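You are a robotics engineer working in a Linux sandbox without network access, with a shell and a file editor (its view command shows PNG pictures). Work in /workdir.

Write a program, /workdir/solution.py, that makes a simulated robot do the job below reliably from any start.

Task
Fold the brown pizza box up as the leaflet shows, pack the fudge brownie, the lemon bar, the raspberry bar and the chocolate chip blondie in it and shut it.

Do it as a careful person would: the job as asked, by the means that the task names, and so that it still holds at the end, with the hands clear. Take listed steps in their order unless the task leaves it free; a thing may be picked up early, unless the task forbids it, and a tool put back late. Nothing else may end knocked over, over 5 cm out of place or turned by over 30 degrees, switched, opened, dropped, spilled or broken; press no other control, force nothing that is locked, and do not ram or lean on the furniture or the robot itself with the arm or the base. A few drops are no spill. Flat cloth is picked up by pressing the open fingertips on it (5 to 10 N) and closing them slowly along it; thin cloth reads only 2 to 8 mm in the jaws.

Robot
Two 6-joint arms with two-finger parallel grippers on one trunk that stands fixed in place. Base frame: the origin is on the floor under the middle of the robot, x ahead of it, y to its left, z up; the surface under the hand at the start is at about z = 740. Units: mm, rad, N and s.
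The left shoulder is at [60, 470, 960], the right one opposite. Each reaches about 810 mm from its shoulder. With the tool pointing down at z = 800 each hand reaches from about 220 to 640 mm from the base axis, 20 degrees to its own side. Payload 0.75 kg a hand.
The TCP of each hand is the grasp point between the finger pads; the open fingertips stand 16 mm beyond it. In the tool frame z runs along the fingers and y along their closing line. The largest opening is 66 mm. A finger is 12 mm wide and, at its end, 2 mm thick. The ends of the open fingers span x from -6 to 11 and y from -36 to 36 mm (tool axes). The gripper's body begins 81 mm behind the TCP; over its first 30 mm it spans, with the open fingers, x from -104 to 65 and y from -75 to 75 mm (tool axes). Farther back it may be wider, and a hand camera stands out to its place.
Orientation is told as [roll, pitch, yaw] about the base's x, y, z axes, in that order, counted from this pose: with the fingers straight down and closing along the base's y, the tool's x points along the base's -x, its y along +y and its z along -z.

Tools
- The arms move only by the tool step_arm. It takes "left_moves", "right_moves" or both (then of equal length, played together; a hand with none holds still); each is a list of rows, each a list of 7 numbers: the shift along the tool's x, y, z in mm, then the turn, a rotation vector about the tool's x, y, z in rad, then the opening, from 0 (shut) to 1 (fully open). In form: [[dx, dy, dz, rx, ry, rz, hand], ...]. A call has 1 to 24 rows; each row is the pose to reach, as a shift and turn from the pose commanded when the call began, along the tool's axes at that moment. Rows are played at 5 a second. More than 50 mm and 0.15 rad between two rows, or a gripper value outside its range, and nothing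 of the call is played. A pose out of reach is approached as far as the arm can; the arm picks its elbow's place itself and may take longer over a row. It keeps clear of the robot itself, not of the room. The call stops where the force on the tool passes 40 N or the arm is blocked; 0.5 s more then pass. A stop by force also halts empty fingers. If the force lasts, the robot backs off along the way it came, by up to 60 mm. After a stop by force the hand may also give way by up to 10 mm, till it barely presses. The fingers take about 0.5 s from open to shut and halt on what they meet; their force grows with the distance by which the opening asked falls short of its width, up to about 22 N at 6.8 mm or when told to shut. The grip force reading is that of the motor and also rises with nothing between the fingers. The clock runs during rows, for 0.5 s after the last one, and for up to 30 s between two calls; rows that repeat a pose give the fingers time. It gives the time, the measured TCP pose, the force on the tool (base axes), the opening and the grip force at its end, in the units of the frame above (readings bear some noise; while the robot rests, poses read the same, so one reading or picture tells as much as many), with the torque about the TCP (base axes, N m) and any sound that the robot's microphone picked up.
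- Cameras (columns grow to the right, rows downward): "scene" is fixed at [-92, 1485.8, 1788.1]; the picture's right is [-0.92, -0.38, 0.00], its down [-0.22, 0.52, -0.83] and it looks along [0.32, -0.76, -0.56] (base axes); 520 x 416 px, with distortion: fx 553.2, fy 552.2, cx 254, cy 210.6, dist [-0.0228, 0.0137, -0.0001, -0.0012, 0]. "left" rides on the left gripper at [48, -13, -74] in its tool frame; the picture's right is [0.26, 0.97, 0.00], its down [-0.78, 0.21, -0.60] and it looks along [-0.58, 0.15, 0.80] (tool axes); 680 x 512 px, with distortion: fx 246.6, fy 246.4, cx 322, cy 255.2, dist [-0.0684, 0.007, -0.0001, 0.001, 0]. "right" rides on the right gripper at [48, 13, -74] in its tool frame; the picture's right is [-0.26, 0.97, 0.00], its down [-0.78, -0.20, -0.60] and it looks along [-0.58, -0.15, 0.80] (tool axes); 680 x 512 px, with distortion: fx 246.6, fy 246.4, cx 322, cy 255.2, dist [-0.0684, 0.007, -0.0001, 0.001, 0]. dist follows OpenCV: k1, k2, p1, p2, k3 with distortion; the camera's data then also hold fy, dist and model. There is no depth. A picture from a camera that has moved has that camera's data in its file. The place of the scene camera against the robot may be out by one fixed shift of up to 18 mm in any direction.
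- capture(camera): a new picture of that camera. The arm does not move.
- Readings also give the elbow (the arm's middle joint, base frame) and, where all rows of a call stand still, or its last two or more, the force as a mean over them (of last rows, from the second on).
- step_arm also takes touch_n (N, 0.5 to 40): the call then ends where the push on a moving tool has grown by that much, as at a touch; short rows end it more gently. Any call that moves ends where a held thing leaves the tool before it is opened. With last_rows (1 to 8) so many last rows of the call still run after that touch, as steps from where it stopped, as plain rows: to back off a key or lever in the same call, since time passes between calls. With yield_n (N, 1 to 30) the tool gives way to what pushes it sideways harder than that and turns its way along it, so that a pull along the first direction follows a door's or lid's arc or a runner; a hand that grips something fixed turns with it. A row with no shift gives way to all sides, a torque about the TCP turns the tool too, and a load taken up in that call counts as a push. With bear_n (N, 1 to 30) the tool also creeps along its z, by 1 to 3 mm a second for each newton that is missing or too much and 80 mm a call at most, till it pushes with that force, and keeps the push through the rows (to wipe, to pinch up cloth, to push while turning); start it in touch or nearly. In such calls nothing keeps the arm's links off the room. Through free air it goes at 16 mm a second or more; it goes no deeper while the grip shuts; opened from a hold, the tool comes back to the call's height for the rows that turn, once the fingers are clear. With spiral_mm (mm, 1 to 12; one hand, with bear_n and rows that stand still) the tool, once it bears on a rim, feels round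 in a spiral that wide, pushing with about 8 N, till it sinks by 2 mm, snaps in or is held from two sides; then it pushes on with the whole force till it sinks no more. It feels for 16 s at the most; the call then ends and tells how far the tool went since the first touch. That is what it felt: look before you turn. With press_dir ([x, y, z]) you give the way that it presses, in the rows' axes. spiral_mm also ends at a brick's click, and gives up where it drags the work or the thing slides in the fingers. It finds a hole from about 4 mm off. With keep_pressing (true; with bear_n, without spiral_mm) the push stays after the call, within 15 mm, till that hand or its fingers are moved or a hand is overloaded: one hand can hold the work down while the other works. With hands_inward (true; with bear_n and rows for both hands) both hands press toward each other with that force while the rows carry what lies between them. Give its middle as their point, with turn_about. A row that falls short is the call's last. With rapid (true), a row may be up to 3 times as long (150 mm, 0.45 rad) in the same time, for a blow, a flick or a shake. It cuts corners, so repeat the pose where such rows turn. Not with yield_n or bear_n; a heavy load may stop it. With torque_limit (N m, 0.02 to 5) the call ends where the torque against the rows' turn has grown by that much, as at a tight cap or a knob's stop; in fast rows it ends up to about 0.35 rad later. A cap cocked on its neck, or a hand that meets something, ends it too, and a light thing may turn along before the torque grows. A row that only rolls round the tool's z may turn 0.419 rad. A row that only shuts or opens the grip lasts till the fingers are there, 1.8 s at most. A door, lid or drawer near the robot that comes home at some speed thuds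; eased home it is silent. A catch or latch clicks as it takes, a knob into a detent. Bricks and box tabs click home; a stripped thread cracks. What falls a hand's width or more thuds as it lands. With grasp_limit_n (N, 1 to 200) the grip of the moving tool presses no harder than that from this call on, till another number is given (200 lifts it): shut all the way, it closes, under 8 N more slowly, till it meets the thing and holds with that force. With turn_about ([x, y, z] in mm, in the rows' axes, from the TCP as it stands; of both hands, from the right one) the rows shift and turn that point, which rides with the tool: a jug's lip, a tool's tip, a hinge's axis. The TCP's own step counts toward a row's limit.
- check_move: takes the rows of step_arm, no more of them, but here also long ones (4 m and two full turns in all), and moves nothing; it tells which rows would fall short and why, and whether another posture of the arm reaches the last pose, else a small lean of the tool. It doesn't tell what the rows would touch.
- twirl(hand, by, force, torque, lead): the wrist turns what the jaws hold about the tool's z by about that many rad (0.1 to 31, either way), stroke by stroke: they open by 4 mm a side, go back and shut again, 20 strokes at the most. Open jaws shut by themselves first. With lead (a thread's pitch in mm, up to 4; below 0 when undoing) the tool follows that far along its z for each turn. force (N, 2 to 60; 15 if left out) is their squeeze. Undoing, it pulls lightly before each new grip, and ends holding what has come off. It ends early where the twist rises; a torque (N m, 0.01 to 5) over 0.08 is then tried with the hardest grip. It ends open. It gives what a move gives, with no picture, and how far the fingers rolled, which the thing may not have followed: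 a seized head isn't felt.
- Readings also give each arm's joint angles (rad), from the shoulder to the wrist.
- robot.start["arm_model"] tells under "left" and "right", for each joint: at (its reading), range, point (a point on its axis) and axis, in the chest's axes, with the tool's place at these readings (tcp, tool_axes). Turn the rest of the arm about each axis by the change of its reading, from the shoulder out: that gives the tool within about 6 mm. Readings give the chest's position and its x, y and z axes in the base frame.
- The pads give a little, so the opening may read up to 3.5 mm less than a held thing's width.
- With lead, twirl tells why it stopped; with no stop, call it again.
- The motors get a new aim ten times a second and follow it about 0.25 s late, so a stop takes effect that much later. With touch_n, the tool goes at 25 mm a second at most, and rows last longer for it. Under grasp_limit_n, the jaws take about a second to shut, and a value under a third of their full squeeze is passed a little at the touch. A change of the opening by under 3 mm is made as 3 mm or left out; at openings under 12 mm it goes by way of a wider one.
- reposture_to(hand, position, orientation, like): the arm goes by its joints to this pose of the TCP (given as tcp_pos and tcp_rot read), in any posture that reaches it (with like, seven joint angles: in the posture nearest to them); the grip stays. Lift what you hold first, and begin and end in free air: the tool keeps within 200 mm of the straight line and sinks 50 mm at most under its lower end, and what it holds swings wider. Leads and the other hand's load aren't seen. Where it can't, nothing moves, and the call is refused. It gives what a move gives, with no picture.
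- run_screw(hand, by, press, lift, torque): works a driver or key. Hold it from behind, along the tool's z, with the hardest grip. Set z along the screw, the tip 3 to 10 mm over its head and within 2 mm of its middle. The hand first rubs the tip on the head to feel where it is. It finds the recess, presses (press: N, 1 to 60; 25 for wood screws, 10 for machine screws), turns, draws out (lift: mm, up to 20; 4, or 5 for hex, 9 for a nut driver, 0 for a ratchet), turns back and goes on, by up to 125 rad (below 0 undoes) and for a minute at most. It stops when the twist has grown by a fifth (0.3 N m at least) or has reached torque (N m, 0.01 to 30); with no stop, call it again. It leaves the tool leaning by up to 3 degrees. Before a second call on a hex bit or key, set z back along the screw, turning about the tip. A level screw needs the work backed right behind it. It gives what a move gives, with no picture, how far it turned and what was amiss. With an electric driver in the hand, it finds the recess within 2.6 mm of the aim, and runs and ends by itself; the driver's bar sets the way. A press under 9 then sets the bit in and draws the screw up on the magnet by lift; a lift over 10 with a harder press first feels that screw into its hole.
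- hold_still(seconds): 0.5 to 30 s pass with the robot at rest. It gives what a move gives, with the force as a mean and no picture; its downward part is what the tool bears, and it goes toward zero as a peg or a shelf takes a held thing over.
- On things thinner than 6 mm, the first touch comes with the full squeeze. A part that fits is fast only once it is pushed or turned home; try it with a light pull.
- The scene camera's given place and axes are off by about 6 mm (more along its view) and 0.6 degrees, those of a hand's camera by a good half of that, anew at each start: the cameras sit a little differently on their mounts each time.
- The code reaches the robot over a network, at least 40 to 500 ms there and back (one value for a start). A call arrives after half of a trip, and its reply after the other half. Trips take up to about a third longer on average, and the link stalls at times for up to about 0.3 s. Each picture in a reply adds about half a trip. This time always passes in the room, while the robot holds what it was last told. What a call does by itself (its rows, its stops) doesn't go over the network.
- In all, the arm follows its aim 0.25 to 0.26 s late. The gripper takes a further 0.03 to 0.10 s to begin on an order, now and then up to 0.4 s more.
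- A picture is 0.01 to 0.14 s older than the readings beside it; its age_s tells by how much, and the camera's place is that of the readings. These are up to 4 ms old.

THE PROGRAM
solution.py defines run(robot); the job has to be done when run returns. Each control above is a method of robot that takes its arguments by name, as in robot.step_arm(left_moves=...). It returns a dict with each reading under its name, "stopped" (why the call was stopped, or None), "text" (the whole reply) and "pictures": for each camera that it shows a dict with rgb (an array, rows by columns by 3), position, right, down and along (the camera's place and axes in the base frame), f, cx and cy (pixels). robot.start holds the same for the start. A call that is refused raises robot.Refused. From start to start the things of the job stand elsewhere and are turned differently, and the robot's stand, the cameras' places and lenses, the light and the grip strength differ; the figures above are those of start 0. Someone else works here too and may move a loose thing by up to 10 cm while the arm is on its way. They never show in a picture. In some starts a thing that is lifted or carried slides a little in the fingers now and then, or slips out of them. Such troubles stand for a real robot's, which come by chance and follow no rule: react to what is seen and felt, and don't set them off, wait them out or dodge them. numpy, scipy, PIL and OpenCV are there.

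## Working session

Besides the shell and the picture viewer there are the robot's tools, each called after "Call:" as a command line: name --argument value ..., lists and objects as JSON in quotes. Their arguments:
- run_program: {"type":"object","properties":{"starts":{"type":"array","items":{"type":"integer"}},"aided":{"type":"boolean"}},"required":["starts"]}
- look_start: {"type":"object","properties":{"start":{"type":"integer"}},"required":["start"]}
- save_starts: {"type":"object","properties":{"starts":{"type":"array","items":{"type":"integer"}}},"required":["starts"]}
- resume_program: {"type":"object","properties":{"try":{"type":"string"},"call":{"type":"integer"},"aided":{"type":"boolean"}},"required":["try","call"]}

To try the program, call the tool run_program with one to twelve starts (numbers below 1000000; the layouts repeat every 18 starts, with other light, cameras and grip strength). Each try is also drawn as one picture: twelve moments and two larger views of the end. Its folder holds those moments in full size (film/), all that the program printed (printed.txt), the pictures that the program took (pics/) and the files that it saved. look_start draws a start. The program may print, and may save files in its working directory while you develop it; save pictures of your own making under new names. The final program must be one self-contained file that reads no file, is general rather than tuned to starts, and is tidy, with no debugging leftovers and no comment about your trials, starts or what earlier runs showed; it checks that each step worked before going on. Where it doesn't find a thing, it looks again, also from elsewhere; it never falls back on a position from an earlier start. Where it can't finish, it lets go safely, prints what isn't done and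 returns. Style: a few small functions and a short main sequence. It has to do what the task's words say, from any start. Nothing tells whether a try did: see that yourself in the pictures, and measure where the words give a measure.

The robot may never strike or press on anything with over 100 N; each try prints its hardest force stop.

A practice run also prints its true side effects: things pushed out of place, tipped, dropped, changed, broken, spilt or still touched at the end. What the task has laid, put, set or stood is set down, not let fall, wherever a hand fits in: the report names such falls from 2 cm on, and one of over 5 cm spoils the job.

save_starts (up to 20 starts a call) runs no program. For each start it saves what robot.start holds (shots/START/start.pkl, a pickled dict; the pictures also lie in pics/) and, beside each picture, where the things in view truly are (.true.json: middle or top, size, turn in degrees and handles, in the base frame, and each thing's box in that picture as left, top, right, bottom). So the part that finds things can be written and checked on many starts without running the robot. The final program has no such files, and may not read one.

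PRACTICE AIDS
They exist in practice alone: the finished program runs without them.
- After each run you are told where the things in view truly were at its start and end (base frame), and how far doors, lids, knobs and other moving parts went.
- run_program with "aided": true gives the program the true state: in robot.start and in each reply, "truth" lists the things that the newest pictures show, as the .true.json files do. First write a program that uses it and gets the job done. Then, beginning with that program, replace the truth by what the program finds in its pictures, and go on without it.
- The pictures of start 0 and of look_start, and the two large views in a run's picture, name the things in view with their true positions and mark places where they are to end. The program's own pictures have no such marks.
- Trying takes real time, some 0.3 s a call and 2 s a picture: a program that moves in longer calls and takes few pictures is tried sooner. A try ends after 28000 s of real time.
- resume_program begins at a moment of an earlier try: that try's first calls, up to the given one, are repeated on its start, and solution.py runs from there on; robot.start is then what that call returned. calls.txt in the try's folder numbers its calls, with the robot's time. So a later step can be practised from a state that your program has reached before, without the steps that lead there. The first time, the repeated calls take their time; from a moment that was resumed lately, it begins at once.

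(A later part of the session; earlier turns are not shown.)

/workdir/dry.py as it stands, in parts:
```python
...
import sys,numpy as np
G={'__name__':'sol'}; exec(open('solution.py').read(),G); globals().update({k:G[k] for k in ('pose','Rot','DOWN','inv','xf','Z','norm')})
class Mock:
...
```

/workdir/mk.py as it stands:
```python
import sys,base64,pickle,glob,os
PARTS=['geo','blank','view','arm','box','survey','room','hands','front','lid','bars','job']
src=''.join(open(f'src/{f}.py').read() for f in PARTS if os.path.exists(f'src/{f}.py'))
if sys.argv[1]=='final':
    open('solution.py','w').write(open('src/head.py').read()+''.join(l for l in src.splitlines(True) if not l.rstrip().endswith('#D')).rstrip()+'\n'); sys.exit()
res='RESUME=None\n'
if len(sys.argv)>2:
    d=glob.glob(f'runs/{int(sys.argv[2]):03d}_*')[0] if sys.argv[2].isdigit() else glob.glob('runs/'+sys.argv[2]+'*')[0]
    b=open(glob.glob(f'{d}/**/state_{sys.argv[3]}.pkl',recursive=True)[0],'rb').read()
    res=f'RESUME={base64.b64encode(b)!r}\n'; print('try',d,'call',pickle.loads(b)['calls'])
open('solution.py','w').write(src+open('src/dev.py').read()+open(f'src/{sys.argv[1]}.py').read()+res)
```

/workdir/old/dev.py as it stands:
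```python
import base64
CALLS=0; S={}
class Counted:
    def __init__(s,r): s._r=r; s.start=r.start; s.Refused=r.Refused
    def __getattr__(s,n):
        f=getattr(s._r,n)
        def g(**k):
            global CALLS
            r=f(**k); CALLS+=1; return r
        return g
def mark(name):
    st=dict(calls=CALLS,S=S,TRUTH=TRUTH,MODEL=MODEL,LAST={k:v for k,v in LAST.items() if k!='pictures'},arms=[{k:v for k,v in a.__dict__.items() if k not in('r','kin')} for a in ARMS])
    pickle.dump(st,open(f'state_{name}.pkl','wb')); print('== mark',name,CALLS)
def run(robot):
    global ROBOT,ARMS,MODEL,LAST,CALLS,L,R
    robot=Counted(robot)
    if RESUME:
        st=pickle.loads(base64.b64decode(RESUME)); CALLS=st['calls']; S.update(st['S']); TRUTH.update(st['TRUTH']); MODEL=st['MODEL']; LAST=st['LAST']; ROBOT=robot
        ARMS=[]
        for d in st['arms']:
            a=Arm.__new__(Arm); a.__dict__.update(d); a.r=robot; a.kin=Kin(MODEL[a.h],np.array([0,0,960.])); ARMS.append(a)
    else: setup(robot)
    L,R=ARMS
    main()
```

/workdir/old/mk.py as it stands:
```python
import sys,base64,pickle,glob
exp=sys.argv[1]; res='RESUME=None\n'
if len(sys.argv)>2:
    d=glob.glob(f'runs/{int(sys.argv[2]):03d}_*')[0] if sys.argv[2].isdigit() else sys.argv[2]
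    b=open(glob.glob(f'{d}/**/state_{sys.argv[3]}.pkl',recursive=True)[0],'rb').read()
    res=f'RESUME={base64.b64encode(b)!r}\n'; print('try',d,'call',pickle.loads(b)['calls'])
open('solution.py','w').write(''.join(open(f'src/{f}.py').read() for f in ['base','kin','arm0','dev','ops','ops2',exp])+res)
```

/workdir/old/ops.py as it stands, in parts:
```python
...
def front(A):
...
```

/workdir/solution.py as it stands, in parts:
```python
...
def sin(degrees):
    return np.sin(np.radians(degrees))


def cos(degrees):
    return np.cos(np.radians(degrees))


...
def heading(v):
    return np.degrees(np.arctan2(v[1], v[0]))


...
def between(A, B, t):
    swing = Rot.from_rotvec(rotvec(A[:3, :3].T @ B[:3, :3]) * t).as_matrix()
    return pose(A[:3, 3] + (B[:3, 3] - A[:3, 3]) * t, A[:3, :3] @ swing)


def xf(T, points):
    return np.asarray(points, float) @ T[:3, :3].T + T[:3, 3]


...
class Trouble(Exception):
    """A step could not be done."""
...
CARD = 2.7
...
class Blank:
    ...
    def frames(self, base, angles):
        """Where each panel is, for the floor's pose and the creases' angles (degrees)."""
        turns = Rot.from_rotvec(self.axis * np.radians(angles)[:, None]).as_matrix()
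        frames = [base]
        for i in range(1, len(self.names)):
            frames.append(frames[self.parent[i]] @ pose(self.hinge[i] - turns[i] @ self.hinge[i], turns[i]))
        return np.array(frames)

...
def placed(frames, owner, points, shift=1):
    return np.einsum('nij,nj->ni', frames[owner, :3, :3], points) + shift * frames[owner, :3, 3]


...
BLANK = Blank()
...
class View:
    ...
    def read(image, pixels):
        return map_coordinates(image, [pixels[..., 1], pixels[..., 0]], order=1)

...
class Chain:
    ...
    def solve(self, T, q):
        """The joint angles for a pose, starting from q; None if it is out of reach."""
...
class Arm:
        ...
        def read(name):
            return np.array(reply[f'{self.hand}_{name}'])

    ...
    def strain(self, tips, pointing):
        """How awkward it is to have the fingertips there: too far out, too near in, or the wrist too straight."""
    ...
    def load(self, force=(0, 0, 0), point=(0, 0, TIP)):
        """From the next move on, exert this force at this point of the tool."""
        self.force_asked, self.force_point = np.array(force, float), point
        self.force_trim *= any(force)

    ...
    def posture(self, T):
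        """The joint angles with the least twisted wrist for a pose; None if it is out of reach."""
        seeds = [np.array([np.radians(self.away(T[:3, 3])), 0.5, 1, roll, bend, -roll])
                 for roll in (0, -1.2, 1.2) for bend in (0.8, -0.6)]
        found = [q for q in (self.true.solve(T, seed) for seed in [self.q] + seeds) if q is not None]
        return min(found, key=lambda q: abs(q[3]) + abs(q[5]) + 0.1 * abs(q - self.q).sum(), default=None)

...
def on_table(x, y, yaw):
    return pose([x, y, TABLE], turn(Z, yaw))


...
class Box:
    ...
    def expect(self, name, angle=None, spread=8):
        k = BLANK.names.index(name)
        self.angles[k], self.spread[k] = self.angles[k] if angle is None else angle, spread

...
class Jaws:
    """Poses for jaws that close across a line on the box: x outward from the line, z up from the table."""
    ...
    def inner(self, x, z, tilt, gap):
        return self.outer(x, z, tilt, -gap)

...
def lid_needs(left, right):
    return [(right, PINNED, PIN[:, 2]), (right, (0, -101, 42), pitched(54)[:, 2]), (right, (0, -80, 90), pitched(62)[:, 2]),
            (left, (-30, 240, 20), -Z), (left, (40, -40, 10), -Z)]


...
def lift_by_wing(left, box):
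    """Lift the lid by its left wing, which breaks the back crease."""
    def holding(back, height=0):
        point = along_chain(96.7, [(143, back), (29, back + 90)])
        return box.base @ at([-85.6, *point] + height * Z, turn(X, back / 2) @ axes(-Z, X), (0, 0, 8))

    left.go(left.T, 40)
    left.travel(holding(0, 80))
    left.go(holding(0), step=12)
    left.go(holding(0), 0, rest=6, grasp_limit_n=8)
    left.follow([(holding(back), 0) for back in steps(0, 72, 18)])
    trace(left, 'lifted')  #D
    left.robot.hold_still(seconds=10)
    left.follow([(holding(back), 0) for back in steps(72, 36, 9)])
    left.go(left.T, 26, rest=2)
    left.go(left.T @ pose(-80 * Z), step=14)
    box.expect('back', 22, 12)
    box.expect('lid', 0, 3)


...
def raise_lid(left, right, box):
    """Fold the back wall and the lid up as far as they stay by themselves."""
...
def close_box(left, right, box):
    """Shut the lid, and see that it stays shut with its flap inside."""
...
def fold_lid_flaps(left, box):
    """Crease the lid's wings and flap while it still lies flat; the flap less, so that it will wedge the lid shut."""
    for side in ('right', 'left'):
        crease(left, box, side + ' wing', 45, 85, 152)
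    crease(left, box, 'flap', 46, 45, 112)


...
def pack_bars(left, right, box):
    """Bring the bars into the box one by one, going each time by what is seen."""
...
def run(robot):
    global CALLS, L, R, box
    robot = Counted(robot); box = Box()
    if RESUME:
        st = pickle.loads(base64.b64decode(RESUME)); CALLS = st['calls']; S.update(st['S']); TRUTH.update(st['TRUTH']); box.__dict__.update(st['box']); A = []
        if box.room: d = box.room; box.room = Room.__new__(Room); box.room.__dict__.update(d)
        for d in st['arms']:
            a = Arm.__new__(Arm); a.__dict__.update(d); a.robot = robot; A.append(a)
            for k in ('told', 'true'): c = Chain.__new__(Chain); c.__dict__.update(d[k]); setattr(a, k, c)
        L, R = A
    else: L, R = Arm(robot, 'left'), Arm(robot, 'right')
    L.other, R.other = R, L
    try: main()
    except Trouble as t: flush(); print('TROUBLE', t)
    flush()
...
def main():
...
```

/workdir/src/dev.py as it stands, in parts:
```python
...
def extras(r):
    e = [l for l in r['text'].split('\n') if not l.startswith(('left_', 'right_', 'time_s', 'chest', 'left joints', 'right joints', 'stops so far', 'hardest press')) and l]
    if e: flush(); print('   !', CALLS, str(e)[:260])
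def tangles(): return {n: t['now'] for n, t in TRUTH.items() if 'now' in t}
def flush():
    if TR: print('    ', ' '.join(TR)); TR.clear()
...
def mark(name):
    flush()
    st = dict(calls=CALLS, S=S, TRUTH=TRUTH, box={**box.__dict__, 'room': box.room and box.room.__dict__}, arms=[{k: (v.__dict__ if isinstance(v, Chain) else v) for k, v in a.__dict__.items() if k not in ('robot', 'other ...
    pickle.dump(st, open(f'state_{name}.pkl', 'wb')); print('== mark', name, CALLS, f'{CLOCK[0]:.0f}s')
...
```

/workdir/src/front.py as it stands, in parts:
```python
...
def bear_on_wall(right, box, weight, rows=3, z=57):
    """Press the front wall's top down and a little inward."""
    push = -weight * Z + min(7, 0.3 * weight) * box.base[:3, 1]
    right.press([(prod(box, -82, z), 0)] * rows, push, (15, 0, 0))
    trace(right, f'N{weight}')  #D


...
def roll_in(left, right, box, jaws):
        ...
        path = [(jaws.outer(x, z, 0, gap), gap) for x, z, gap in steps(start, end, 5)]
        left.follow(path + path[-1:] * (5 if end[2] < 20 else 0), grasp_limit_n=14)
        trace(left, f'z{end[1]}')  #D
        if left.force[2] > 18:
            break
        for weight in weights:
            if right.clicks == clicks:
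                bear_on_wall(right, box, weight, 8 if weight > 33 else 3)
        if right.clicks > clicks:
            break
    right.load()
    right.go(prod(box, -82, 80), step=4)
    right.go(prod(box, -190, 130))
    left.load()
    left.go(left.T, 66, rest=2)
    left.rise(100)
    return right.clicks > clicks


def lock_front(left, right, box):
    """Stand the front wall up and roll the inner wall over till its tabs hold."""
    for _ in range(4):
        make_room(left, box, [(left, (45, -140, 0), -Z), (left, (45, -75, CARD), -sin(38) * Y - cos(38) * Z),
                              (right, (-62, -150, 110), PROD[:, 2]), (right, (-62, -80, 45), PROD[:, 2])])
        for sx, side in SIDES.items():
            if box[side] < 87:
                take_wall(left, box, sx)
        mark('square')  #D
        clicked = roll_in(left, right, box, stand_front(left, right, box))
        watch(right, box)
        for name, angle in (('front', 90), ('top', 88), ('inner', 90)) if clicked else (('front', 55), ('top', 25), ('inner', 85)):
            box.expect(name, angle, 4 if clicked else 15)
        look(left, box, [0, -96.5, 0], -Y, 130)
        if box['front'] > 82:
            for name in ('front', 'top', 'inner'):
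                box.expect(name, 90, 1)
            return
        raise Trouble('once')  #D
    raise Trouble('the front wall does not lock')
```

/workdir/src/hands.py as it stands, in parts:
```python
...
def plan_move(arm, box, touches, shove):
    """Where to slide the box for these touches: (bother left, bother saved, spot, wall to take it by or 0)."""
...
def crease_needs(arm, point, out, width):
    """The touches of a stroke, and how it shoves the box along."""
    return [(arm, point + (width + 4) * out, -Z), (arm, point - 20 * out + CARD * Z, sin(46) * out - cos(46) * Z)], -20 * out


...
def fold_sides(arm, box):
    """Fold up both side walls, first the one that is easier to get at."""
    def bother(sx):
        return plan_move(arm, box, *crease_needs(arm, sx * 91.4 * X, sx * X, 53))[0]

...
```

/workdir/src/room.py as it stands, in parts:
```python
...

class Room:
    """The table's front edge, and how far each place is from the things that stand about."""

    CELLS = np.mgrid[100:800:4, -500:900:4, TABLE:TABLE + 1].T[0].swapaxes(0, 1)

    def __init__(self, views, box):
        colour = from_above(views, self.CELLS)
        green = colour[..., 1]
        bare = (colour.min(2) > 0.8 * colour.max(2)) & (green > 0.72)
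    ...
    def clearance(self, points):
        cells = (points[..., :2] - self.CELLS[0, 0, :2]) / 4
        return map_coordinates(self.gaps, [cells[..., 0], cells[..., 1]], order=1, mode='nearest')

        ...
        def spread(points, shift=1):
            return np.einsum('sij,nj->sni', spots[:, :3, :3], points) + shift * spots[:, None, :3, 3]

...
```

Call:
resume_program --try "runs/098_start12" --call 649 --aided true

```text
start 12: the program ran to its end; ended at 2087 s after 449 calls; force stops 1, the hardest at 40 N; side effects: shoe basket was pushed out of place; picture: runs/102_start12/film.png
truly, at the start (base frame, mm): brown pizza box middle [507.0, 284.0, 741.0], turned -3.0 degrees; fudge brownie middle [387.0, -63.0, 754.0], turned -112.0 degrees; brown pizza box inside top [507.0, 286.0, 743.0], turned -3.0 degrees; lemon bar middle [355.0, -132.0, 754.0], turned -114.0 degrees; raspberry bar middle [486.0, -110.0, 754.0], turned -116.0 degrees; chocolate chip blondie middle [455.0, -178.0, 754.0], turned -118.0 degrees; small baking sheet middle [421.0, -121.0, 746.0], turned -115.0 degrees; brown pizza box left side middle [389.0, 291.0, 741.0], turned to 0.0 degrees (shut 90.0, open 0.0); brown pizza box left front ear middle [382.0, 168.0, 741.0], turned to -0.0 degrees (shut 90.0, open 0.0); air vent middle [410.0, -295.0, 751.0], turned -90.0 degrees; brown pizza box front wall middle [499.0, 161.0, 741.0], turned to -0.0 degrees (shut 90.0, open 0.0); brown pizza box wall top middle [498.0, 131.0, 741.0], turned to -0.0 degrees (shut 90.0, open 0.0); brown pizza box left back ear middle [396.0, 413.0, 741.0], turned to 0.0 degrees (shut 90.0, open 0.0); brown pizza box inner wall middle [496.0, 102.0, 741.0], turned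 to -0.0 degrees (shut 90.0, open 0.0); brown pizza box back wall middle [514.0, 407.0, 741.0], turned to -0.0 degrees (shut 90.0, open 0.0); handle ring middle [325.0, -350.0, 757.0], turned -90.0 degrees
truly, at the end (base frame, mm): brown pizza box middle [426.0, 231.0, 742.0], turned 9.0 degrees; fudge brownie middle [387.0, -63.0, 754.0], turned -112.0 degrees; brown pizza box inside top [426.0, 232.0, 743.0], turned 9.0 degrees; lemon bar middle [355.0, -132.0, 754.0], turned -114.0 degrees; raspberry bar middle [486.0, -110.0, 754.0], turned -116.0 degrees; chocolate chip blondie middle [455.0, -178.0, 754.0], turned -118.0 degrees; brown pizza box right lid wing middle [484.0, 488.0, 759.0], turned to 57.7 degrees (shut 90.0, open 0.0); brown pizza box lid middle [388.0, 469.0, 741.0], turned to 0.0 degrees (shut 90.0, open 0.0); brown pizza box right back ear middle [472.0, 336.0, 767.0], turned to 82.3 degrees (shut 90.0, open 0.0); brown pizza box lid flap middle [370.0, 581.0, 742.0], turned to 0.1 degrees (shut 90.0, open 0.0); brown pizza box back wall middle [407.0, 352.0, 741.0], turned to -0.0 degrees (shut 90.0, open 0.0); brown pizza box left lid wing middle [281.0, 455.0, 742.0], turned to 0.2 degrees (shut 90.0, open 0.0); brown pizza box left back ear middle [350.0, 316.0, 767.0], turned to 84.1 degrees (shut 90.0, open 0.0); small baking sheet middle [421.0, -121.0, 746.0], turned -115.0 degrees; brown pizza box right side middle [516.0, 245.0, 768.0], turned to 91.3 degrees (shut 90.0, open 0.0); baby shoe middle [368.0, 737.0, 761.0], turned -87.0 degrees
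truly, parts that move: brown pizza box left side turns from 90 (shut) to 0 (open) degrees: 0 at the start, 0 to 91.8 on the way, 91.4 at the end; brown pizza box left front ear turns from 90 (shut) to 0 (open) degrees: -0 at the start, -0 to 90.1 on the way, 89.6 at the end; brown pizza box front wall turns from 90 (shut) to 0 (open) degrees: -0 at the start, -0 to 90.6 on the way, 89.6 at the end; brown pizza box wall top turns from 90 (shut) to 0 (open) degrees: -0 at the start, -0 to 81.6 on the way, 79.8 at the end; brown pizza box left back ear turns from 90 (shut) to 0 (open) degrees: 0 at the start, 0 to 84.2 on the way, 84.1 at the end; brown pizza box inner wall turns from 90 (shut) to 0 (open) degrees: -0 at the start, -0 to 138.9 on the way, 99.3 at the end; brown pizza box back wall turns from 90 (shut) to 0 (open) degrees: -0 at the start, -3.4 to 0.3 on the way, -0 at the end; brown pizza box right side turns from 90 (shut) to 0 (open) degrees: 91.8 at the start, 91.3 to 91.8 on the way, 91.3 at the end
ar as the arm can: row 6 (row 6: the arm can't take that pose from this posture; short by 3.0 mm and 0.122 rad)"]
     f32[g53 F22 rw89]
   ! 1045 ["left hand out of reach, approached as far as the arm can: row 1 (row 1: the arm can't take that pose from this posture; short by 1.0 mm and 0.052 rad)"]
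     f36[g50 F21 rw93]
   ! 1046 ["left hand out of reach, approached as far as the arm can: row 1 (row 1: the arm can't take that pose from this posture; short by 2.0 mm and 0.105 rad)"]
     f40[g46 F12 rw97]
   ! 1048 ["left hand out of reach, approached as far as the arm can: row 1 (row 1: the arm can't take that pose from this posture; short by 4.0 mm and 0.122 rad)"]
     f25[g47 F12 rw95]
1054 1983s  [434 232] 8 sh0.78 err [0.6 0.8] 0.2 fr86(90) to80 in98 le85(91) lfe75(90) lbe95(84) ri92 rfe81(88) rbe84 rw59
   ! 1067 ["left hand out of reach, approached as far as the arm can: row 6 (row 6: the arm can't take that pose from this posture; short by 3.0 mm and 0.122 rad)"]
     f32[g54 F22 rw90]
   ! 1068 ["left hand out of reach, approached as far as the arm can: row 1 (row 1: the arm can't take that pose from this posture; short by 2.0 mm and 0.14 rad)"]
     f36[g51 F20 rw93]
   ! 1069 ["left hand out of reach, approached as far as the arm can: row 1 (row 1: the arm can't take that pose from this posture; short by 2.0 mm and 0.087 rad)"]
     f40[g46 F16 rw97]
   ! 1071 ["left hand out of reach, approached as far as the arm can: row 1 (row 1: the arm can't take that pose from this posture; short by 4.0 mm and 0.105 rad)"]
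     f25[g48 F12 rw95]
1077 2035s  [433 231] 8 sh0.81 err [ 1.2 -0.2] -0.4 fr87(90) to80 in99 le85(91) lfe74(90) lbe97(84) ri91 rfe81(88) rbe83 rw59
   ! 1091 ["left hand out of reach, approached as far as the arm can: row 6 (row 6: the arm can't take that pose from this posture; short by 3.0 mm and 0.122 rad)"]
     f32[g53 F15 rw91]
   ! 1092 ["left hand out of reach, approached as far as the arm can: row 1 (row 1: the arm can't take that pose from this posture; short by 10.0 mm and 0.105 rad)"]
     f36[g50 F12 rw94]
   ! 1093 ["left hand out of reach, approached as far as the arm can: row 1 (row 1: the arm can't take that pose from this posture; short by 6.0 mm and 0.07 rad)"]
     f40[g46 F11 ]
   ! 1095 ["left hand out of reach, approached as far as the arm can: row 1 (row 1: the arm can't take that pose from this posture; short by 8.0 mm and 0.122 rad)"]
     f25[g48 F14 rw92]
TROUBLE the right wing crease does not stay folded
```

```bash
cd /workdir; cut -c1-330 runs/102_start12/printed.txt | head -34
```

```text
== mark square 649 0s
652 1208s  [451 242] -3 sh0.96 err [1.4 0.8] -0.1 fr51 in79 le92 lfe88 lbe85 ri92 rfe76(88) rbe83
     a30[g66 F19 fr70] a38[g48 F21 fr90,to4] N6[g0 F9 to6,in96] N13[g0 F14 ] N20[g0 F18 in98] out[g66 F-2 in101] z54[g57 F1 ] N24[g0 F25 to11,in107] z49[g48 F2 ] z40[g42 F1 in114] N28[g0 F28 ] z30[g38 F3 in126] z20[g24 F7 to15,in139]
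   ! 688 ['stopped in row 1 (left hand): the held thing left the tool; the commanded pose is now the measured one']
     N30[g0 F1 ] z15<4,-7,-1,1>[g20 F1 to24,in135] N30[g0 F18 to28,ba-2,in134] z15[g16 F-3 to38,in130] N33[g0 F27 to47,in126] N34[g0 F32 to56,in122] N34[g0 F32 to65,in114] z15[g16 F-1 to73,in99] N34[g0 F34 ]
   ! 697 ['stopped in row 4 (left hand): the held thing left the tool; the commanded pose is now the measured one']
     N14<-4,-2,2,-6>[g0 F2 to66,ba0,in110] z15[g10 F-0 to58,in120] N33[g0 F39 to69,in111]
   ! 700 ['heard: click, click', 'stopped in row 1 (right hand): the force on the tool passed its limit at 40 N (the readings are from after the stop); the commanded pose is now the measured one']
     N34[g0 F3 to82,in99]
709 1301s  [445 234] 3 sh0.88 err [2.  0.1] 0.2 fr90 to95(80) in92(99) le91 lfe95(90) lbe85 ri92 rfe83(88) rbe83
== mark lock 709 1301s
712 1306s  [444 234] 3 sh0.78 err [ 1.  -0.5] 0.0 fr88 to90(80) in90(99) le92 lfe95(90) lbe85 ri92 rfe82(88) rbe83
     a2[g48 F34 ] f2[g66 F17 ]
735 1336s  [444 234] 3 sh0.83 err [1.1 0.4] 0.2 fr86(90) to89(80) in91(99) le91 lfe95(90) lbe86 ri92 rfe82(88) rbe82
     a2[g56 F26 rw6] a8[g55 F27 rw13] a24[g38 F27 rw10] f24[g66 F19 ]
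768 1376s  [443 234] 3 sh0.74 err [ 0.9 -0.1] -0.5 fr86(90) to87(80) in92(99) le91 lfe95(90) lbe86 ri91 rfe81(88) rbe81 rw11
     a2[g55 F23 rw17] a8[g54 F27 rw24] a15[g53 F25 rw34] a24[g52 F24 rw46]
   ! 786 ["left hand out of reach, approached as far as the arm can: row 7 (row 7: the arm can't take that pose from this posture; short by 1.0 mm and 0.052 rad)"]
     a36<-4,-1,0,0>[g50 F20 rw53]
   ! 787 ["left hand out of reach, approached as far as the arm can: row 1 (row 1: the arm can't take that pose from this posture; short by 16.0 mm and 0.087 rad)"]
     a46[g50 F20 ]
   ! 788 ["left hand out of reach, approached as far as the arm can: row 1 (row 1: the arm can't take that pose from this posture; short by 16.0 mm and 0.14 rad)"]
     f36[g52 F20 rw25]
793 1411s  [425 229] 5 sh0.76 err [1.4 0.2] 0.1 fr86(90) to89(80) in92(99) le91 lfe93(90) lbe86 ri91 rfe81(88) rbe82 rw22(25)
     a2[g58 F26 rw33] a8[g56 F26 rw41] a15[g54 F27 rw53] a24[g50 F23 rw68]
   ! 811 ["left hand out of reach, approached as far as the arm can: row 5 (row 5: the arm can't take that pose from this posture; short by 2.0 mm and 0.052 rad)"]
     a36[g48 F19 rw73]
   ! 812 ["left hand out of reach, approached as far as the arm can: row 1 (row 1: the arm can't take that pose from this posture; short by 2.0 mm and 0.07 rad)"]
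     f37[g47 F17 ]
   ! 813 ["left hand out of reach, approached as far as the arm can: row 1 (row 1: the arm can't take that pose from this posture; short by 4.0 mm and 0.07 rad)"]
     f41[g44 F15 rw79]
   ! 814 ["left hand out of reach, approached as far as the arm can: row 1 (row 1: the arm can't take that pose from this posture; short by 7.0 mm and 0.105 rad)"]
     f46[g38 F15 rw87]
   ! 816 ["left hand out of reach, approached as far as the arm can: row 1 (row 1: the arm can't take that pose from this posture; short by 7.0 mm and 0.105 rad)"]
```

```bash
cd /workdir && python mk.py e2 102 lock && cat > t27.py <<'E'
import sys,numpy as np,pickle,base64
G={'__name__':'sol'}; exec(open('solution.py').read().replace('    try: main()','    try: pass'),G)
class M: start={}; Refused=Exception
G['run'](M()); globals().update(G)
print(np.degrees(L.true.limits))
for spot in [(433,231,8),(450,100,20),(450,150,10),(500,200,-25),(400,150,0)]:
    box.base=on_table(*spot); j=Jaws(L,box,[85.6,241,0],X); q=L.posture(j.inner(-12,0,0,60)); print(spot)
    for a in (0,10,20,25,30,35,40,46):
        T=j.inner(-12,0,a,50); q=L.true.solve(T,q)
        if q is None: print('none'); break
        print('  ',a,np.degrees(q).round(),L.strain(xf(T,(0,0,16))[None],T[None,:3,2]).round(1))
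E
python t27.py; grep -n "" runs/102_start12/calls.txt | sed -n '786,789p' | cut -c1-300
```

```text
try runs/102_start12 call 709
[[-175. -104.    2. -175. -105. -175.]
 [ 175.   70.  178.  175.  126.  175.]]
(433, 231, 8)
   0 [ -2.  35. 100.   1.  45. -82.] [0.]
   10 [ -2.  30. 110.  -1.  30. -79.] [0.]
   20 [ -1.  27. 119.  -9.  15. -70.] [4.9]
   25 [ -1.  26. 123. -28.   8. -51.] [13.7]
   30 [  -0.   26.  127. -117.    6.   38.] [18.8]
   35 [   0.   26.  130. -153.   13.   74.] [8.9]
   40 [   1.   26.  134. -161.   21.   83.] [1.7]
   46 [   1.   28.  137. -165.   32.   87.] [0.]
(450, 100, 20)
   0 [ 15.  32. 106.   1.  42. -52.] [0.]
   10 [ 18.  29. 114. -11.  31. -39.] [0.]
   20 [ 22.  26. 120. -36.  23. -12.] [0.4]
   25 [ 24.  26. 123. -54.  22.   8.] [0.8]
   30 [ 26.  26. 126. -73.  23.  28.] [0.5]
   35 [ 29.  26. 128. -88.  27.  45.] [0.]
   40 [ 31.  27. 130. -98.  31.  57.] [0.]
   46 [  34.   29.  132. -106.   39.   68.] [0.]
(450, 150, 10)
   0 [  8.  37.  97.   1.  47. -69.] [0.]
   10 [ 10.  32. 106.  -5.  33. -63.] [0.]
   20 [ 12.  29. 115. -22.  19. -44.] [1.7]
   25 [ 13.  28. 119. -44.  14. -23.] [5.6]
   30 [ 14.  27. 122. -79.  13.  13.] [7.6]
   35 [  15.   27.  126. -110.   16.   45.] [4.8]
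   40 [  16.   28.  129. -127.   23.   63.] [1.]
   46 [  18.   29.  132. -136.   32.   75.] [0.]
(500, 200, -25)
786:786 1404.1 s step_arm
787:787 1404.9 s step_arm
788:788 1406.3 s step_arm
789:789 1407.4 s step_armTraceback (most recent call last):
  File "/workdir/t27.py", line 9, in <module>
    T=j.inner(-12,0,a,50); q=L.true.solve(T,q)
                             ~~~~~~~~~~~~^^^^^
  File "<string>", line 318, in solve
  File "<string>", line 298, in links
TypeError: unsupported operand type(s) for -: 'NoneType' and 'float'
```

```bash
cd /workdir && python - <<'E'
s=open('src/front.py').read()
s=s.replace("""        if right.clicks > clicks:
            break
    right.load()
""","""        if right.clicks > clicks:
            for weight in (20, 27, 27):
                bear_on_wall(right, box, weight, z=55)
            break
    right.load()
""")
s=s.replace("""            for name in ('front', 'top', 'inner'):
                box.expect(name, 90, 1)
""","""            for name in ('front', 'top', 'inner', 'left', 'right', 'left front ear', 'right front ear'):
                box.expect(name, 90, 0.2)
""")
open('src/front.py','w').write(s)
h=open('src/hands.py').read()
h=h.replace("""    return [(arm, point + (width + 4) * out, -Z), (arm, point - 20 * out + CARD * Z, sin(46) * out - cos(46) * Z)], -20 * out
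""","""    leans = [(arm, point - 20 * out + CARD * Z, sin(tilt) * out - cos(tilt) * Z) for tilt in (29, 46)]
    return [(arm, point + (width + 4) * out, -Z), *leans], -20 * out
""")
open('src/hands.py','w').write(h)
r=open('src/room.py').read()
a=r.index('    def bother(')
r=r[:a]+'''    def crowding(self, box, spots, shove=0 * X):
        """How badly the card, lying at each spot and shoved along, crowds the things around it."""
        card = placed(BLANK.frames(np.eye(4), box.angles), BLANK.owner, BLANK.point)[BLANK.crease < 0][::3]
        card = card[card[:, 2] < 70]
        return (14 - self.clearance(spread(spots, np.r_[card, card + shove])).min(1)).clip(0) ** 2 / 64

    def best_spot(self, box, touches, shove, turning):
        """The best spot near the box for touches (arm, tip, pointing), and how much bother it has and saves."""
        yaws = np.arange(-30, 31, 5) if turning else []
        spots = np.array([box.base] + [on_table(x, y, yaw) for x in range(320, 541, 10) for y in range(60, 341, 10)
                                       for yaw in [box.yaw, *yaws]])
        bother = self.crowding(box, spots, shove)
        bother += norm((spots - box.base) @ np.transpose([(0, -200, 0, 1), (0, 350, 0, 1)]), axis=1).mean(1) / 150
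        for arm, tip, pointing in touches:
            tips = spread(spots, [tip])[:, 0]
            bother += arm.strain(tips, spread(spots, [pointing], 0)[:, 0])
            if tip[2] < 1:
                bother += (np.maximum(22 - self.clearance(tips), self.edge + 20 - tips[:, 0]).clip(0) / 5) ** 2
        for k in bother.argsort()[:60]:
            way = self.crowding(box, np.array([between(box.base, spots[k], t) for t in np.linspace(0, 1, 6)]))
            bother[k] += way.max() - max(way[0], way[-1])
        return spots[bother.argmin()], bother.min(), bother[0] - bother.min()


'''
r=r.replace('''class Room:''','''def spread(spots, points, shift=1):
    return np.einsum('sij,nj->sni', spots[:, :3, :3], points) + shift * spots[:, None, :3, 3]


class Room:''')
open('src/room.py','w').write(r)
d=open('src/dev.py').read()
d=d.replace("""    if e: flush(); print('   !', CALLS, str(e)[:260])""","""    if e: flush(); print('   !', CALLS, str(e).replace('the commanded pose is now the measured one', '').replace('(the readings are from after the stop)', '').replace('approached as far as the arm can', '')[:200])
    if 'out of reach' in r['text']:
        OUT.append(1)
        if len(OUT) > 12: raise Trouble('too many out of reach')""").replace("TR = []","TR = []; OUT = []")
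open('src/dev.py','w').write(d)
E
cat > src/e2.py <<'E'
def main():
    for name in ('front', 'top', 'inner', 'left', 'right', 'left front ear', 'right front ear'): box.expect(name, 90, 0.2)
    fold_lid_flaps(L,box); mark('flaps')
    raise_lid(L,R,box); mark('lid')
    pack_bars(L,R,box); mark('packed')
    close_box(L,R,box); mark('shut')
E
python mk.py e2 102 lock; cat t22.py; cat > t27.py <<'E'
import sys,numpy as np,pickle,base64,time
G={'__name__':'sol'}; exec(open('solution.py').read().replace('    try: main()','    try: pass'),G)
class M: start={}; Refused=Exception
G['run'](M()); globals().update(G)
for name,w in (('right wing',45),('left wing',45),('flap',46)):
    k = BLANK.names.index(name)
    point, out = np.r_[BLANK.outlines[k][:2].mean(0), 0], np.cross(Z, BLANK.axis[k])
    t=time.time(); left,saved,spot,sx=plan_move(L,box,*crease_needs(L,point,out,w)); print(name,round(left,1),round(saved,1),spot[:2,3],heading(spot[:3,0]),sx,time.time()-t)
    if saved>1.5: box.base=spot
    box.expect(name,88)
left,saved,spot,sx=plan_move(L,box,lid_needs(L,R),0*X); print(round(left,1),round(saved,1),spot[:2,3],heading(spot[:3,0]),sx)
E
python t27.py
```

```text
try runs/102_start12 call 709
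from t21 import *
L,R=arms(0)
def cr(point,out,w):
    point=np.array(point,float)
    return [(L,point+(w+4)*out,-Z),(L,point-20*out+3*Z,sin(46)*out-cos(46)*Z)],-28*out
def pt(t,h): return leaning(t,h)[:,2]
ims=[]
for s in (2,3,6,10,14,15):
    V,base,TR,S=survey_of(f'runs/083_start{s}'); box=Box(); box.base=base
    t=time.time(); room=Room(V[:13],box); line=f'{s} edge {room.edge:.0f} t{time.time()-t:.1f}\n'
    im=np.stack([(room.gaps>0)*200]*3,-1).astype(np.uint8).repeat(2,0).repeat(2,1)
    def step(tag,touch,shove=0*X,turning=True,col=None,**ang):
        global line
        spot,b,g=room.best_spot(box,touch,shove,turning)
        if g>1.5: box.base=spot
        line+=f' {tag}{"*" if g>1.5 else ""}({box.base[0,3]:.0f},{box.base[1,3]:.0f},{box.yaw:.0f}) {b if g>1.5 else b+g:.1f};'
        if col:
            P=placed(BLANK.frames(box.base,box.angles),BLANK.owner,BLANK.point)[BLANK.crease<0]
            for p in P: cv2.circle(im,(int((p[1]+500)/2),int((p[0]-100)/2)),1,col,-1)
        for k,v in ang.items(): box.angles[BLANK.names.index(k.replace('_',' '))]=v
    c={sx:room.best_spot(box,*cr([sx*91.4,0,0],sx*X,53),False)[1] for sx in (-1,1)}; sx=min(c,key=c.get); N={-1:'left',1:'right'}
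    step(N[sx],*cr([sx*91.4,0,0],sx*X,53),False,col=(255,0,0),**{N[sx]:88})
    step(N[-sx],*cr([-sx*91.4,0,0],-sx*X,53),**{N[-sx]:88})
    step('ears',[(L,(a*76,b*80,3),-Z) for a in(-1,1) for b in(-1,1)],left_front_ear=80,right_front_ear=80,left_back_ear=80,right_back_ear=80)
    step('inner',*cr([0,-156.3,0],-Y,52),col=(0,160,0),inner=86)
    step('front',*cr([0,-96.5,0],-Y,60),front=50)
    step('lock',[(L,(52,-96,10),-Z),(L,(-60,10,3),-Z),(R,(-65,-80,45),pt(65,52))],col=(0,0,255),front=90,top=90,inner=90)
    step('rw',*cr([85.6,250,0],X,45),right_wing=90)
    step('lw',*cr([-85.6,250,0],-X,45),left_wing=90,col=(255,0,255))
    step('flap',*cr([0,331.8,0],Y,46),flap=58)
    step('lid',[(R,(-91,-15,45),pt(64,42)),(L,(-85,240,20),-Z),(R,(0,-101,40),pt(58,90)),(R,(0,-80,90),pt(62,90))],col=(0,200,200))
    print(line); ims.append(im[::-1,::-1].copy())
sheet(ims,cols=2,scale=0.9)
right wing 1.1 22.5 [450. 150.] 29.999999999999996 -1 1.7974233627319336
left wing 0.6 312.6 [520. 100.] 29.999999999999996 -1 1.8271105289459229
flap 0.3 19.3 [530. 120.] 19.999999999999996 -1 1.7226417064666748
0.6 359.6 [450. 140.] 9.999999999999998 -1
```

Call:
resume_program --try "runs/102_start12" --call 709 --aided true

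```text
start 12: the program ran to its end; ended at 2779 s after 999 calls; force stops 4, the hardest at 47 N; side effects: shoe basket was pushed out of place; picture: runs/103_start12/film.png
truly, at the start (base frame, mm): brown pizza box middle [507.0, 284.0, 741.0], turned -3.0 degrees; fudge brownie middle [387.0, -63.0, 754.0], turned -112.0 degrees; brown pizza box inside top [507.0, 286.0, 743.0], turned -3.0 degrees; lemon bar middle [355.0, -132.0, 754.0], turned -114.0 degrees; raspberry bar middle [486.0, -110.0, 754.0], turned -116.0 degrees; chocolate chip blondie middle [455.0, -178.0, 754.0], turned -118.0 degrees; small baking sheet middle [421.0, -121.0, 746.0], turned -115.0 degrees; brown pizza box left side middle [389.0, 291.0, 741.0], turned to 0.0 degrees (shut 90.0, open 0.0); brown pizza box left front ear middle [382.0, 168.0, 741.0], turned to -0.0 degrees (shut 90.0, open 0.0); air vent middle [410.0, -295.0, 751.0], turned -90.0 degrees; brown pizza box front wall middle [499.0, 161.0, 741.0], turned to -0.0 degrees (shut 90.0, open 0.0); brown pizza box wall top middle [498.0, 131.0, 741.0], turned to -0.0 degrees (shut 90.0, open 0.0); brown pizza box left back ear middle [396.0, 413.0, 741.0], turned to 0.0 degrees (shut 90.0, open 0.0); brown pizza box inner wall middle [496.0, 102.0, 741.0], turned to -0.0 degrees (shut 90.0, open 0.0); brown pizza box back wall middle [514.0, 407.0, 741.0], turned to -0.0 degrees (shut 90.0, open 0.0); handle ring middle [325.0, -350.0, 757.0], turned -90.0 degrees
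truly, at the end (base frame, mm): brown pizza box middle [446.0, 140.0, 741.0], turned 9.0 degrees; fudge brownie middle [300.0, 22.0, 750.0], turned -74.0 degrees; brown pizza box inside top [446.0, 142.0, 743.0], turned 9.0 degrees; lemon bar middle [281.0, -27.0, 750.0], turned -74.0 degrees; raspberry bar middle [488.0, -111.0, 754.0], turned -116.0 degrees; chocolate chip blondie middle [263.0, -83.0, 753.0], turned -69.0 degrees; brown pizza box left front ear middle [400.0, 38.0, 768.0], turned to 89.6 degrees (shut 90.0, open 0.0); brown pizza box left side middle [356.0, 125.0, 768.0], turned to 90.4 degrees (shut 90.0, open 0.0); brown pizza box wall top middle [461.0, 48.0, 795.0], turned to 79.4 degrees (shut 90.0, open 0.0); brown pizza box inner wall middle [461.0, 51.0, 770.0], turned to 99.7 degrees (shut 90.0, open 0.0); brown pizza box front wall middle [462.0, 44.0, 768.0], turned to 89.6 degrees (shut 90.0, open 0.0); small baking sheet middle [422.0, -122.0, 746.0], turned -115.0 degrees; brown pizza box left back ear middle [370.0, 224.0, 768.0], turned to 86.5 degrees (shut 90.0, open 0.0); bottle collar middle [500.0, -295.0, 752.0], turned -90.0 degrees; air vent middle [410.0, -295.0, 751.0], turned -90.0 degrees; brown pizza box left lid wing middle [331.0, 304.0, 861.0], turned to 89.3 degrees (shut 90.0, open 0.0)
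truly, parts that move: brown pizza box left side turns from 90 (shut) to 0 (open) degrees: 0 at the start, 0 to 91.8 on the way, 90.4 at the end; brown pizza box left front ear turns from 90 (shut) to 0 (open) degrees: -0 at the start, -0 to 90.1 on the way, 89.6 at the end; brown pizza box front wall turns from 90 (shut) to 0 (open) degrees: -0 at the start, -0 to 90.6 on the way, 89.6 at the end; brown pizza box wall top turns from 90 (shut) to 0 (open) degrees: -0 at the start, -0 to 81.6 on the way, 79.4 at the end; brown pizza box left back ear turns from 90 (shut) to 0 (open) degrees: 0 at the start, 0 to 90 on the way, 86.5 at the end; brown pizza box inner wall turns from 90 (shut) to 0 (open) degrees: -0 at the start, -0 to 138.9 on the way, 99.7 at the end; brown pizza box back wall turns from 90 (shut) to 0 (open) degrees: -0 at the start, -3.4 to 67.7 on the way, 35.9 at the end; brown pizza box right side turns from 90 (shut) to 0 (open) degrees: 91.8 at the start, 89 to 91.8 on the way, 89 at the end
7) fl40(58) le90 lfe90 lbe89(86) lw110(89) ri91 rfe90 rbe88(84) rw101(90)
     fud(312,22,18 0.78/0.61 e6,-3,2 z750) lem(292,-26,18 0.84/0.63 e5,-3,2 z750) ras(497,-113,158 0.75/0.56 e4,-2,4 z754) chi(267,-84,24 0.70/0.68 e-3,-3,2 z754) fud(305,24,16 0.68/0.87 e-1,-1,-0 z750) grip[g50 F14 ]
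1621 2668s  [455 140] 10 sh0.83 err [ 2.6 -0.3] 0.7 fr89 to89(79) in90(100) ba66(36) li-2(17) fl40(58) le91 lfe90 lbe89(86) lw109(89) ri91 rfe90 rbe89(84) rw103(90)
     lem(291,-28,18 0.77/0.61 e5,-4,2 z750) ras(496,-113,156 0.74/0.56 e3,-2,2 z754) chi(274,-81,24 0.73/0.73 e4,0,2 z754)
1634 2683s  [455 140] 9 sh0.79 err [ 3.  -0.1] 0.6 fr89 to89(79) in90(100) ba65(36) li0(17) fl39(58) le90 lfe90 lbe89 lw111(89) ri91 rfe90 rbe88(84) rw101(90)
     fud(312,20,14 0.69/0.57 e6,-4,-2 z750) lem(290,-25,18 0.82/0.67 e4,-1,2 z750) ras(496,-112,158 0.75/0.57 e3,-1,4 z754) chi(271,-82,22 0.71/0.71 e1,-1,0 z754)
1647 2698s  [456 140] 9 sh0.78 err [ 3.3 -0. ] 0.6 fr89 to89(79) in90(100) ba63(36) li2(17) fl39(58) le90 lfe90 lbe89 lw109(89) ri91 rfe90 rbe88(84) rw100(90)
     lem(292,-28,18 0.85/0.65 e6,-4,2 z750) ras(497,-112,158 0.76/0.56 e4,-1,4 z754) chi(271,-82,30 0.72/0.70 e1,-1,8 z754)
1660 2712s  [455 140] 10 sh0.86 err [ 2.6 -0.2] 0.7 fr89 to89(79) in90(100) ba65(36) li1(17) fl39(58) le91 lfe90 lbe89(86) lw101(89) ri91 rfe90 rbe88(84) rw104(90)
     lem(290,-24,18 0.78/0.68 e4,0,2 z750) ras(497,-113,158 0.75/0.57 e4,-2,4 z754) chi(269,-83,24 0.72/0.70 e-1,-2,2 z754)
1673 2728s  [455 140] 9 sh0.81 err [3.2 0.3] 0.6 fr89 to89(79) in90(100) ba63(36) li-1(17) fl51(58) le91 lfe90 lbe89 lw109(89) ri91 rfe89 rbe89(84) rw102(90)
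     fud(312,21,13 0.79/0.62 e6,-3,-3 z750) lem(292,-28,18 0.81/0.60 e6,-4,2 z750) ras(497,-113,158 0.76/0.57 e4,-2,4 z754) chi(271,-82,23 0.70/0.68 e1,-1,1 z754)
1686 2743s  [455 140] 9 sh0.81 err [ 2.7 -0.2] 0.6 fr89 to89(79) in90(100) ba66(36) li-1(17) fl51(58) le91 lfe90 lbe89(86) lw102(89) ri91 rfe89 rbe88(84) rw102(90)
     lem(291,-28,18 0.79/0.59 e5,-4,2 z750) ras(497,-113,158 0.77/0.57 e4,-2,4 z754) chi(269,-83,24 0.73/0.70 e-1,-2,2 z754)
1699 2758s  [455 140] 9 sh0.83 err [ 2.9 -0.2] 0.6 fr89 to89(79) in90(100) ba65(36) li-2(17) fl51(58) le90 lfe90 lbe87 lw107(89) ri91 rfe89 rbe88(84) rw102(90)
     fud(312,19,16 0.71/0.60 e6,-5,-0 z750) lem(290,-25,14 0.79/0.67 e4,-1,-2 z750) ras(496,-112,158 0.76/0.58 e3,-1,4 z754) chi(274,-81,23 0.71/0.70 e4,0,1 z754) fud(306,22,16 0.64/0.86 e0,-2,-0 z750) grip[g50 F14 ]
TROUBLE not all the bars are in the box
```

```bash
cd /workdir; cut -c1-420 runs/103_start12/printed.txt | sed -e 's/fr[0-9]* to[0-9()]* in[0-9()]* //; s/le9[0-9] lfe[0-9]* //; s/ri9[0-9] rfe[0-9]* //' | head -78
```

```text
   plan 1.1 22.5 [450. 150.] 30 -1
712 1306s  [444 233] 3 sh0.91 err [ 1.8 -0.8] 0.1 lbe83 rbe82
     wall<8,-83,28,0>[g2 F2 ]
723 1323s  [451 150] 31 sh0.95 err [ 1.1 -0.7] -0.2 lbe84 rbe83
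726 1328s  [451 150] 31 sh0.87 err [ 0.3 -1. ] -0.3 lbe84 rbe84
     a2[g48 F34 ] f2[g66 F17 ]
749 1356s  [450 151] 30 sh0.87 err [ 1.6 -0.1] -0.4 lbe84 rbe85(82) rw2
     a2[g55 F31 rw5] a8[g43 F31 rw1] f8[g66 F18 ]
773 1386s  [449 151] 30 sh0.88 err [ 1.1 -0.5] -0.4 lbe84 rbe86(82) rw2
     a2[g56 F25 rw5] a8[g44 F31 rw1] f8[g66 F23 ]
798 1418s  [449 150] 31 sh0.87 err [ 0.9 -0.4] -0.3 lbe85 rbe86(82)
     a2[g49 F34 ] f2[g66 F20 ]
821 1447s  [448 148] 31 sh0.87 err [ 1.3 -0.5] -0.2 lbe85 rbe85(82)
     a2[g50 F32 ] f2[g66 F20 ]
844 1475s  [446 148] 30 sh0.89 err [ 1.6 -0.2] -0.4 lbe84 rbe85(82)
     a2[g49 F32 ] f2[g66 F18 ]
867 1505s  [445 147] 30 sh0.89 err [ 1.  -0.7] -0.5 lbe84 rbe85(82)
     a2[g56 F25 rw6] a8[g56 F28 rw12] f10[g66 F20 rw0]
893 1538s  [446 147] 30 sh0.89 err [ 0.9 -0.6] -0.4 lbe84 rbe85
     a2[g48 F29 ] f2[g66 F21 ]
917 1567s  [446 147] 30 sh0.89 err [ 1.  -0.2] -0.3 lbe84 rbe85
     a2[g57 F29 rw5] a8[g45 F30 rw1] f8[g66 F23 ]
942 1604s  [446 146] 30 sh0.87 err [ 1.5 -0.3] -0.4 lbe84 rbe84 rw2
     a2[g51 F32 ]
   ! 961 ['stopped in row 2 (left hand): the force on the tool passed its limit at 43 N ; ']
     a8[g44 F0 ] f8[g66 F15 ]
967 1634s  [448 144] 30 sh0.89 err [ 1.7 -0.2] 0.2 lbe84 rbe84
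     a2[g55 F26 rw8] a8[g55 F22 rw14] a24[g53 F22 rw35] a36[g51 F24 rw50] a46[g49 F26 rw62] f36<-3,-1,-1,0>[g64 F15 rw29]
1004 1683s  [447 147] 29 sh0.90 err [ 1.3 -0.3] -0.3 lbe84 rbe85 rw25(29)
     a2[g58 F28 rw34] a8[g56 F28 rw42] a15[g54 F22 rw54] a24[g49 F19 rw69] f37[g40 F24 rw93] f41[g23 F18 rw116] f46[g12 F24 rw137] f25<-5,-2,-1,0>[g65 F12 rw80]
1029 1720s  [442 144] 30 sh0.86 err [ 0.7 -1.1] -0.2 lbe85 rbe85(82) rw78
     f32[g47 F23 rw109] f36[g34 F26 rw131] f40[g20 F21 rw153] f25[g65 F13 rw90]
1051 1773s  [449 150] 29 sh0.93 err [ 1.3 -1.1] 0.5 lbe85 rbe84 rw90
   plan 0.6 307.7 [520. 100.] 30 -1
1054 1778s  [450 150] 29 sh0.93 err [ 1.6 -0.8] 0.6 lbe84 rbe82 rw91
     wall<72,-47,2,0>[g2 F1 ]
1065 1795s  [522 103] 31 sh0.90 err [ 1.9 -0.4] 0.3 lbe83 rbe82 rw92
1068 1799s  [522 103] 31 sh0.86 err [ 1.4 -1. ] 0.3 lbe84 rbe85(82) rw89
     a2[g49 F14 ] f2[g66 F8 ]
1092 1833s  [523 104] 31 sh0.86 err [ 0.8 -0.2] 0.7 lbe83 lw-2(1) rbe86(82) rw90
   ! 1106 ['stopped in row 3 (left hand): the force on the tool passed its limit at 47 N ; ']
   ! 1108 ['stopped in row 3 (left hand): the force on the tool passed its limit at 42 N ; ']
     a2[g59 F28 lw8] a8[g58 F27 lw15] a24[g56 F26 lw37] a36[g53 F26 lw53] a46[g50 F28 lw66] f36<8,3,0,0>[g65 F2 lw30]
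1129 1882s  [528 104] 32 sh0.86 err [ 0.9 -0.6] -0.1 lbe83 lw26(30) rbe86(82) rw90
     a2[g57 F23 lw38] a8[g55 F28 lw47] a15[g52 F25 lw59] a24[g42 F22 lw82] f37[g34 F25 lw103] f41[g21 F23 lw121] f46[g10 F21 lw139] f25<4,0,0,0>[g65 F12 lw76]
1157 1921s  [531 104] 32 sh0.87 err [ 0.9 -0.5] -0.1 lbe83 lw77 rbe87(82) rw90
     f32[g49 F20 lw104] f36[g34 F23 lw126] f40[g21 F20 lw149] f25[g65 F11 lw88]
1179 1975s  [526 104] 32 sh0.89 err [ 0.8 -0.7] -0.0 lbe83 lw83(88) rbe87(82) rw90
     f32[g44 F22 lw110] f36[g34 F21 lw127] f40[g19 F21 lw154] f25[g65 F10 lw90]
1200 2027s  [527 104] 32 sh0.89 err [ 1.  -0.7] 0.0 lbe83 lw87 rbe87(82) rw90
   plan 0.4 20.8 [530. 120.] 20 -1
1203 2032s  [528 105] 32 sh0.91 err [ 1.6 -0.2] -0.1 lbe83 lw87(90) rbe82 rw91
     wall<4,16,-11,0>[g2 F-2 ]
1214 2047s  [532 121] 21 sh0.92 err [1.8 0.4] -0.1 lbe83 lw87(90) rbe82 rw90
1217 2053s  [532 121] 21 sh0.95 err [1.6 0.6] 0.1 lbe84 lw87 rbe84 rw88
     a2[g55 F22 fl8] a8[g55 F26 fl14] a24[g53 F27 fl36] a36[g51 F26 fl50] a46<2,-3,0,0>[g49 F24 fl63] f36<1,-3,0,0>[g64 F12 fl28]
1253 2099s  [536 112] 20 sh0.95 err [2.2 0.2] 0.7 fl27 lbe84 lw87(90) rbe86(82) rw88
     a2[g57 F25 fl36] a8[g55 F24 fl44] a15[g51 F28 fl59] a24[g38 F19 fl86] f37[g37 F25 fl97] f41[g35 F22 fl102] f46[g33 F22 fl104] f25[g65 F15 fl57]
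1282 2140s  [534 119] 21 sh0.95 err [2.1 0.2] 0.7 fl56 lbe84 lw86(90) rbe86(82) rw88
== mark flaps 1282 2140s
   plan 0.6 404.7 [450. 140.] 10 -1
1285 2146s  [534 119] 20 sh0.92 err [2.1 0.7] 0.5 fl55 lbe83 lw85(90) rbe81 rw88
     wall<-80,21,-10,0>[g2 F-2 ]
1296 2162s  [453 139] 10 sh0.92 err [ 1.1 -1. ] 0.1 fl52(57) lbe83 lw84(90) rbe81 rw90
1299 2167s  [453 139] 10 sh0.91 err [ 0.9 -1.2] 0.0 fl50(57) lbe85 lw88 rbe83 rw89
     pin[g0 F21 ] lifted[g3 F-0 lbe88,li7,ba66]
1317 2209s  [454 141] 10 sh0.85 err [0.7 0.2] -0.0 ba23 fl50(57) lbe82(86) lw89 rbe84 rw88
     b60[g0 F1 lbe88,li7] b90[g0 F-1 lbe90,li10] b90[g0 F-1 li37] b80[g0 F1 li25] b32[g0 F2 lbe87,li17,fl66]
1334 2255s  [455 140] 9 sh0.88 err [2.7 0.4] 0.4 ba39(36) li13(17) fl55 lbe87 lw87(89) ri92(89) rfe90 rbe85 rw90
== mark lid 1334 2255s
1343 2266s  [456 140] 9 sh0.85 err [3.4 0.1] 0.3 ba39(36) li16 fl54(58) le89 lfe90 lbe87 lw88 ri92(89) rfe90 rbe86 rw93(90)
   R grip fudge brownie 0.1 341.5 20
   spot [308.  24. 742.] 20 4.6
     fud(396,-66,162 0.88/0.72 e3,-3,4 z754) lem(364,-133,156 0.78/0.64 e4,-1,-0 z754) ras(494,-111,158 0.75/0.57 e3,-1,4 z754) chi(464,-179,153 0.86/0.83 e4,-1,1 z754) fud(394,-64,158 0.88/0.84 e1,-1,0 z754) grip[g37 F3 ] carry[g37 F-2 ] carry[g37 F0 ] carry[g37 F0 ] carry[g37 F0 ]
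1365 2302s  [456 140] 9 sh0.84 err [3.6 0. ] 0.6 ba39(36) li14(17) fl54(58) le89 lfe90 lbe89 lw88 ri92(89) rfe90 rbe87(84) rw92
   R grip lemon bar 0.1 335.5 20
   spot [292. -32. 742.] 20 22.3
     lem(363,-133,156 0.79/0.63 e3,-2,-0 z754) ras(495,-111,158 0.77/0.56 e4,-1,4 z754) chi(464,-179,153 0.88/0.84 e4,-1,1 z754) lem(363,-132,156 0.69/0.72 e3,-1,-0 z754) grip[g41 F4 ] carry[g41 F-3 ] carry[g41 F1 ] carry[g41 F1 ] carry[g41 F1 ]
```

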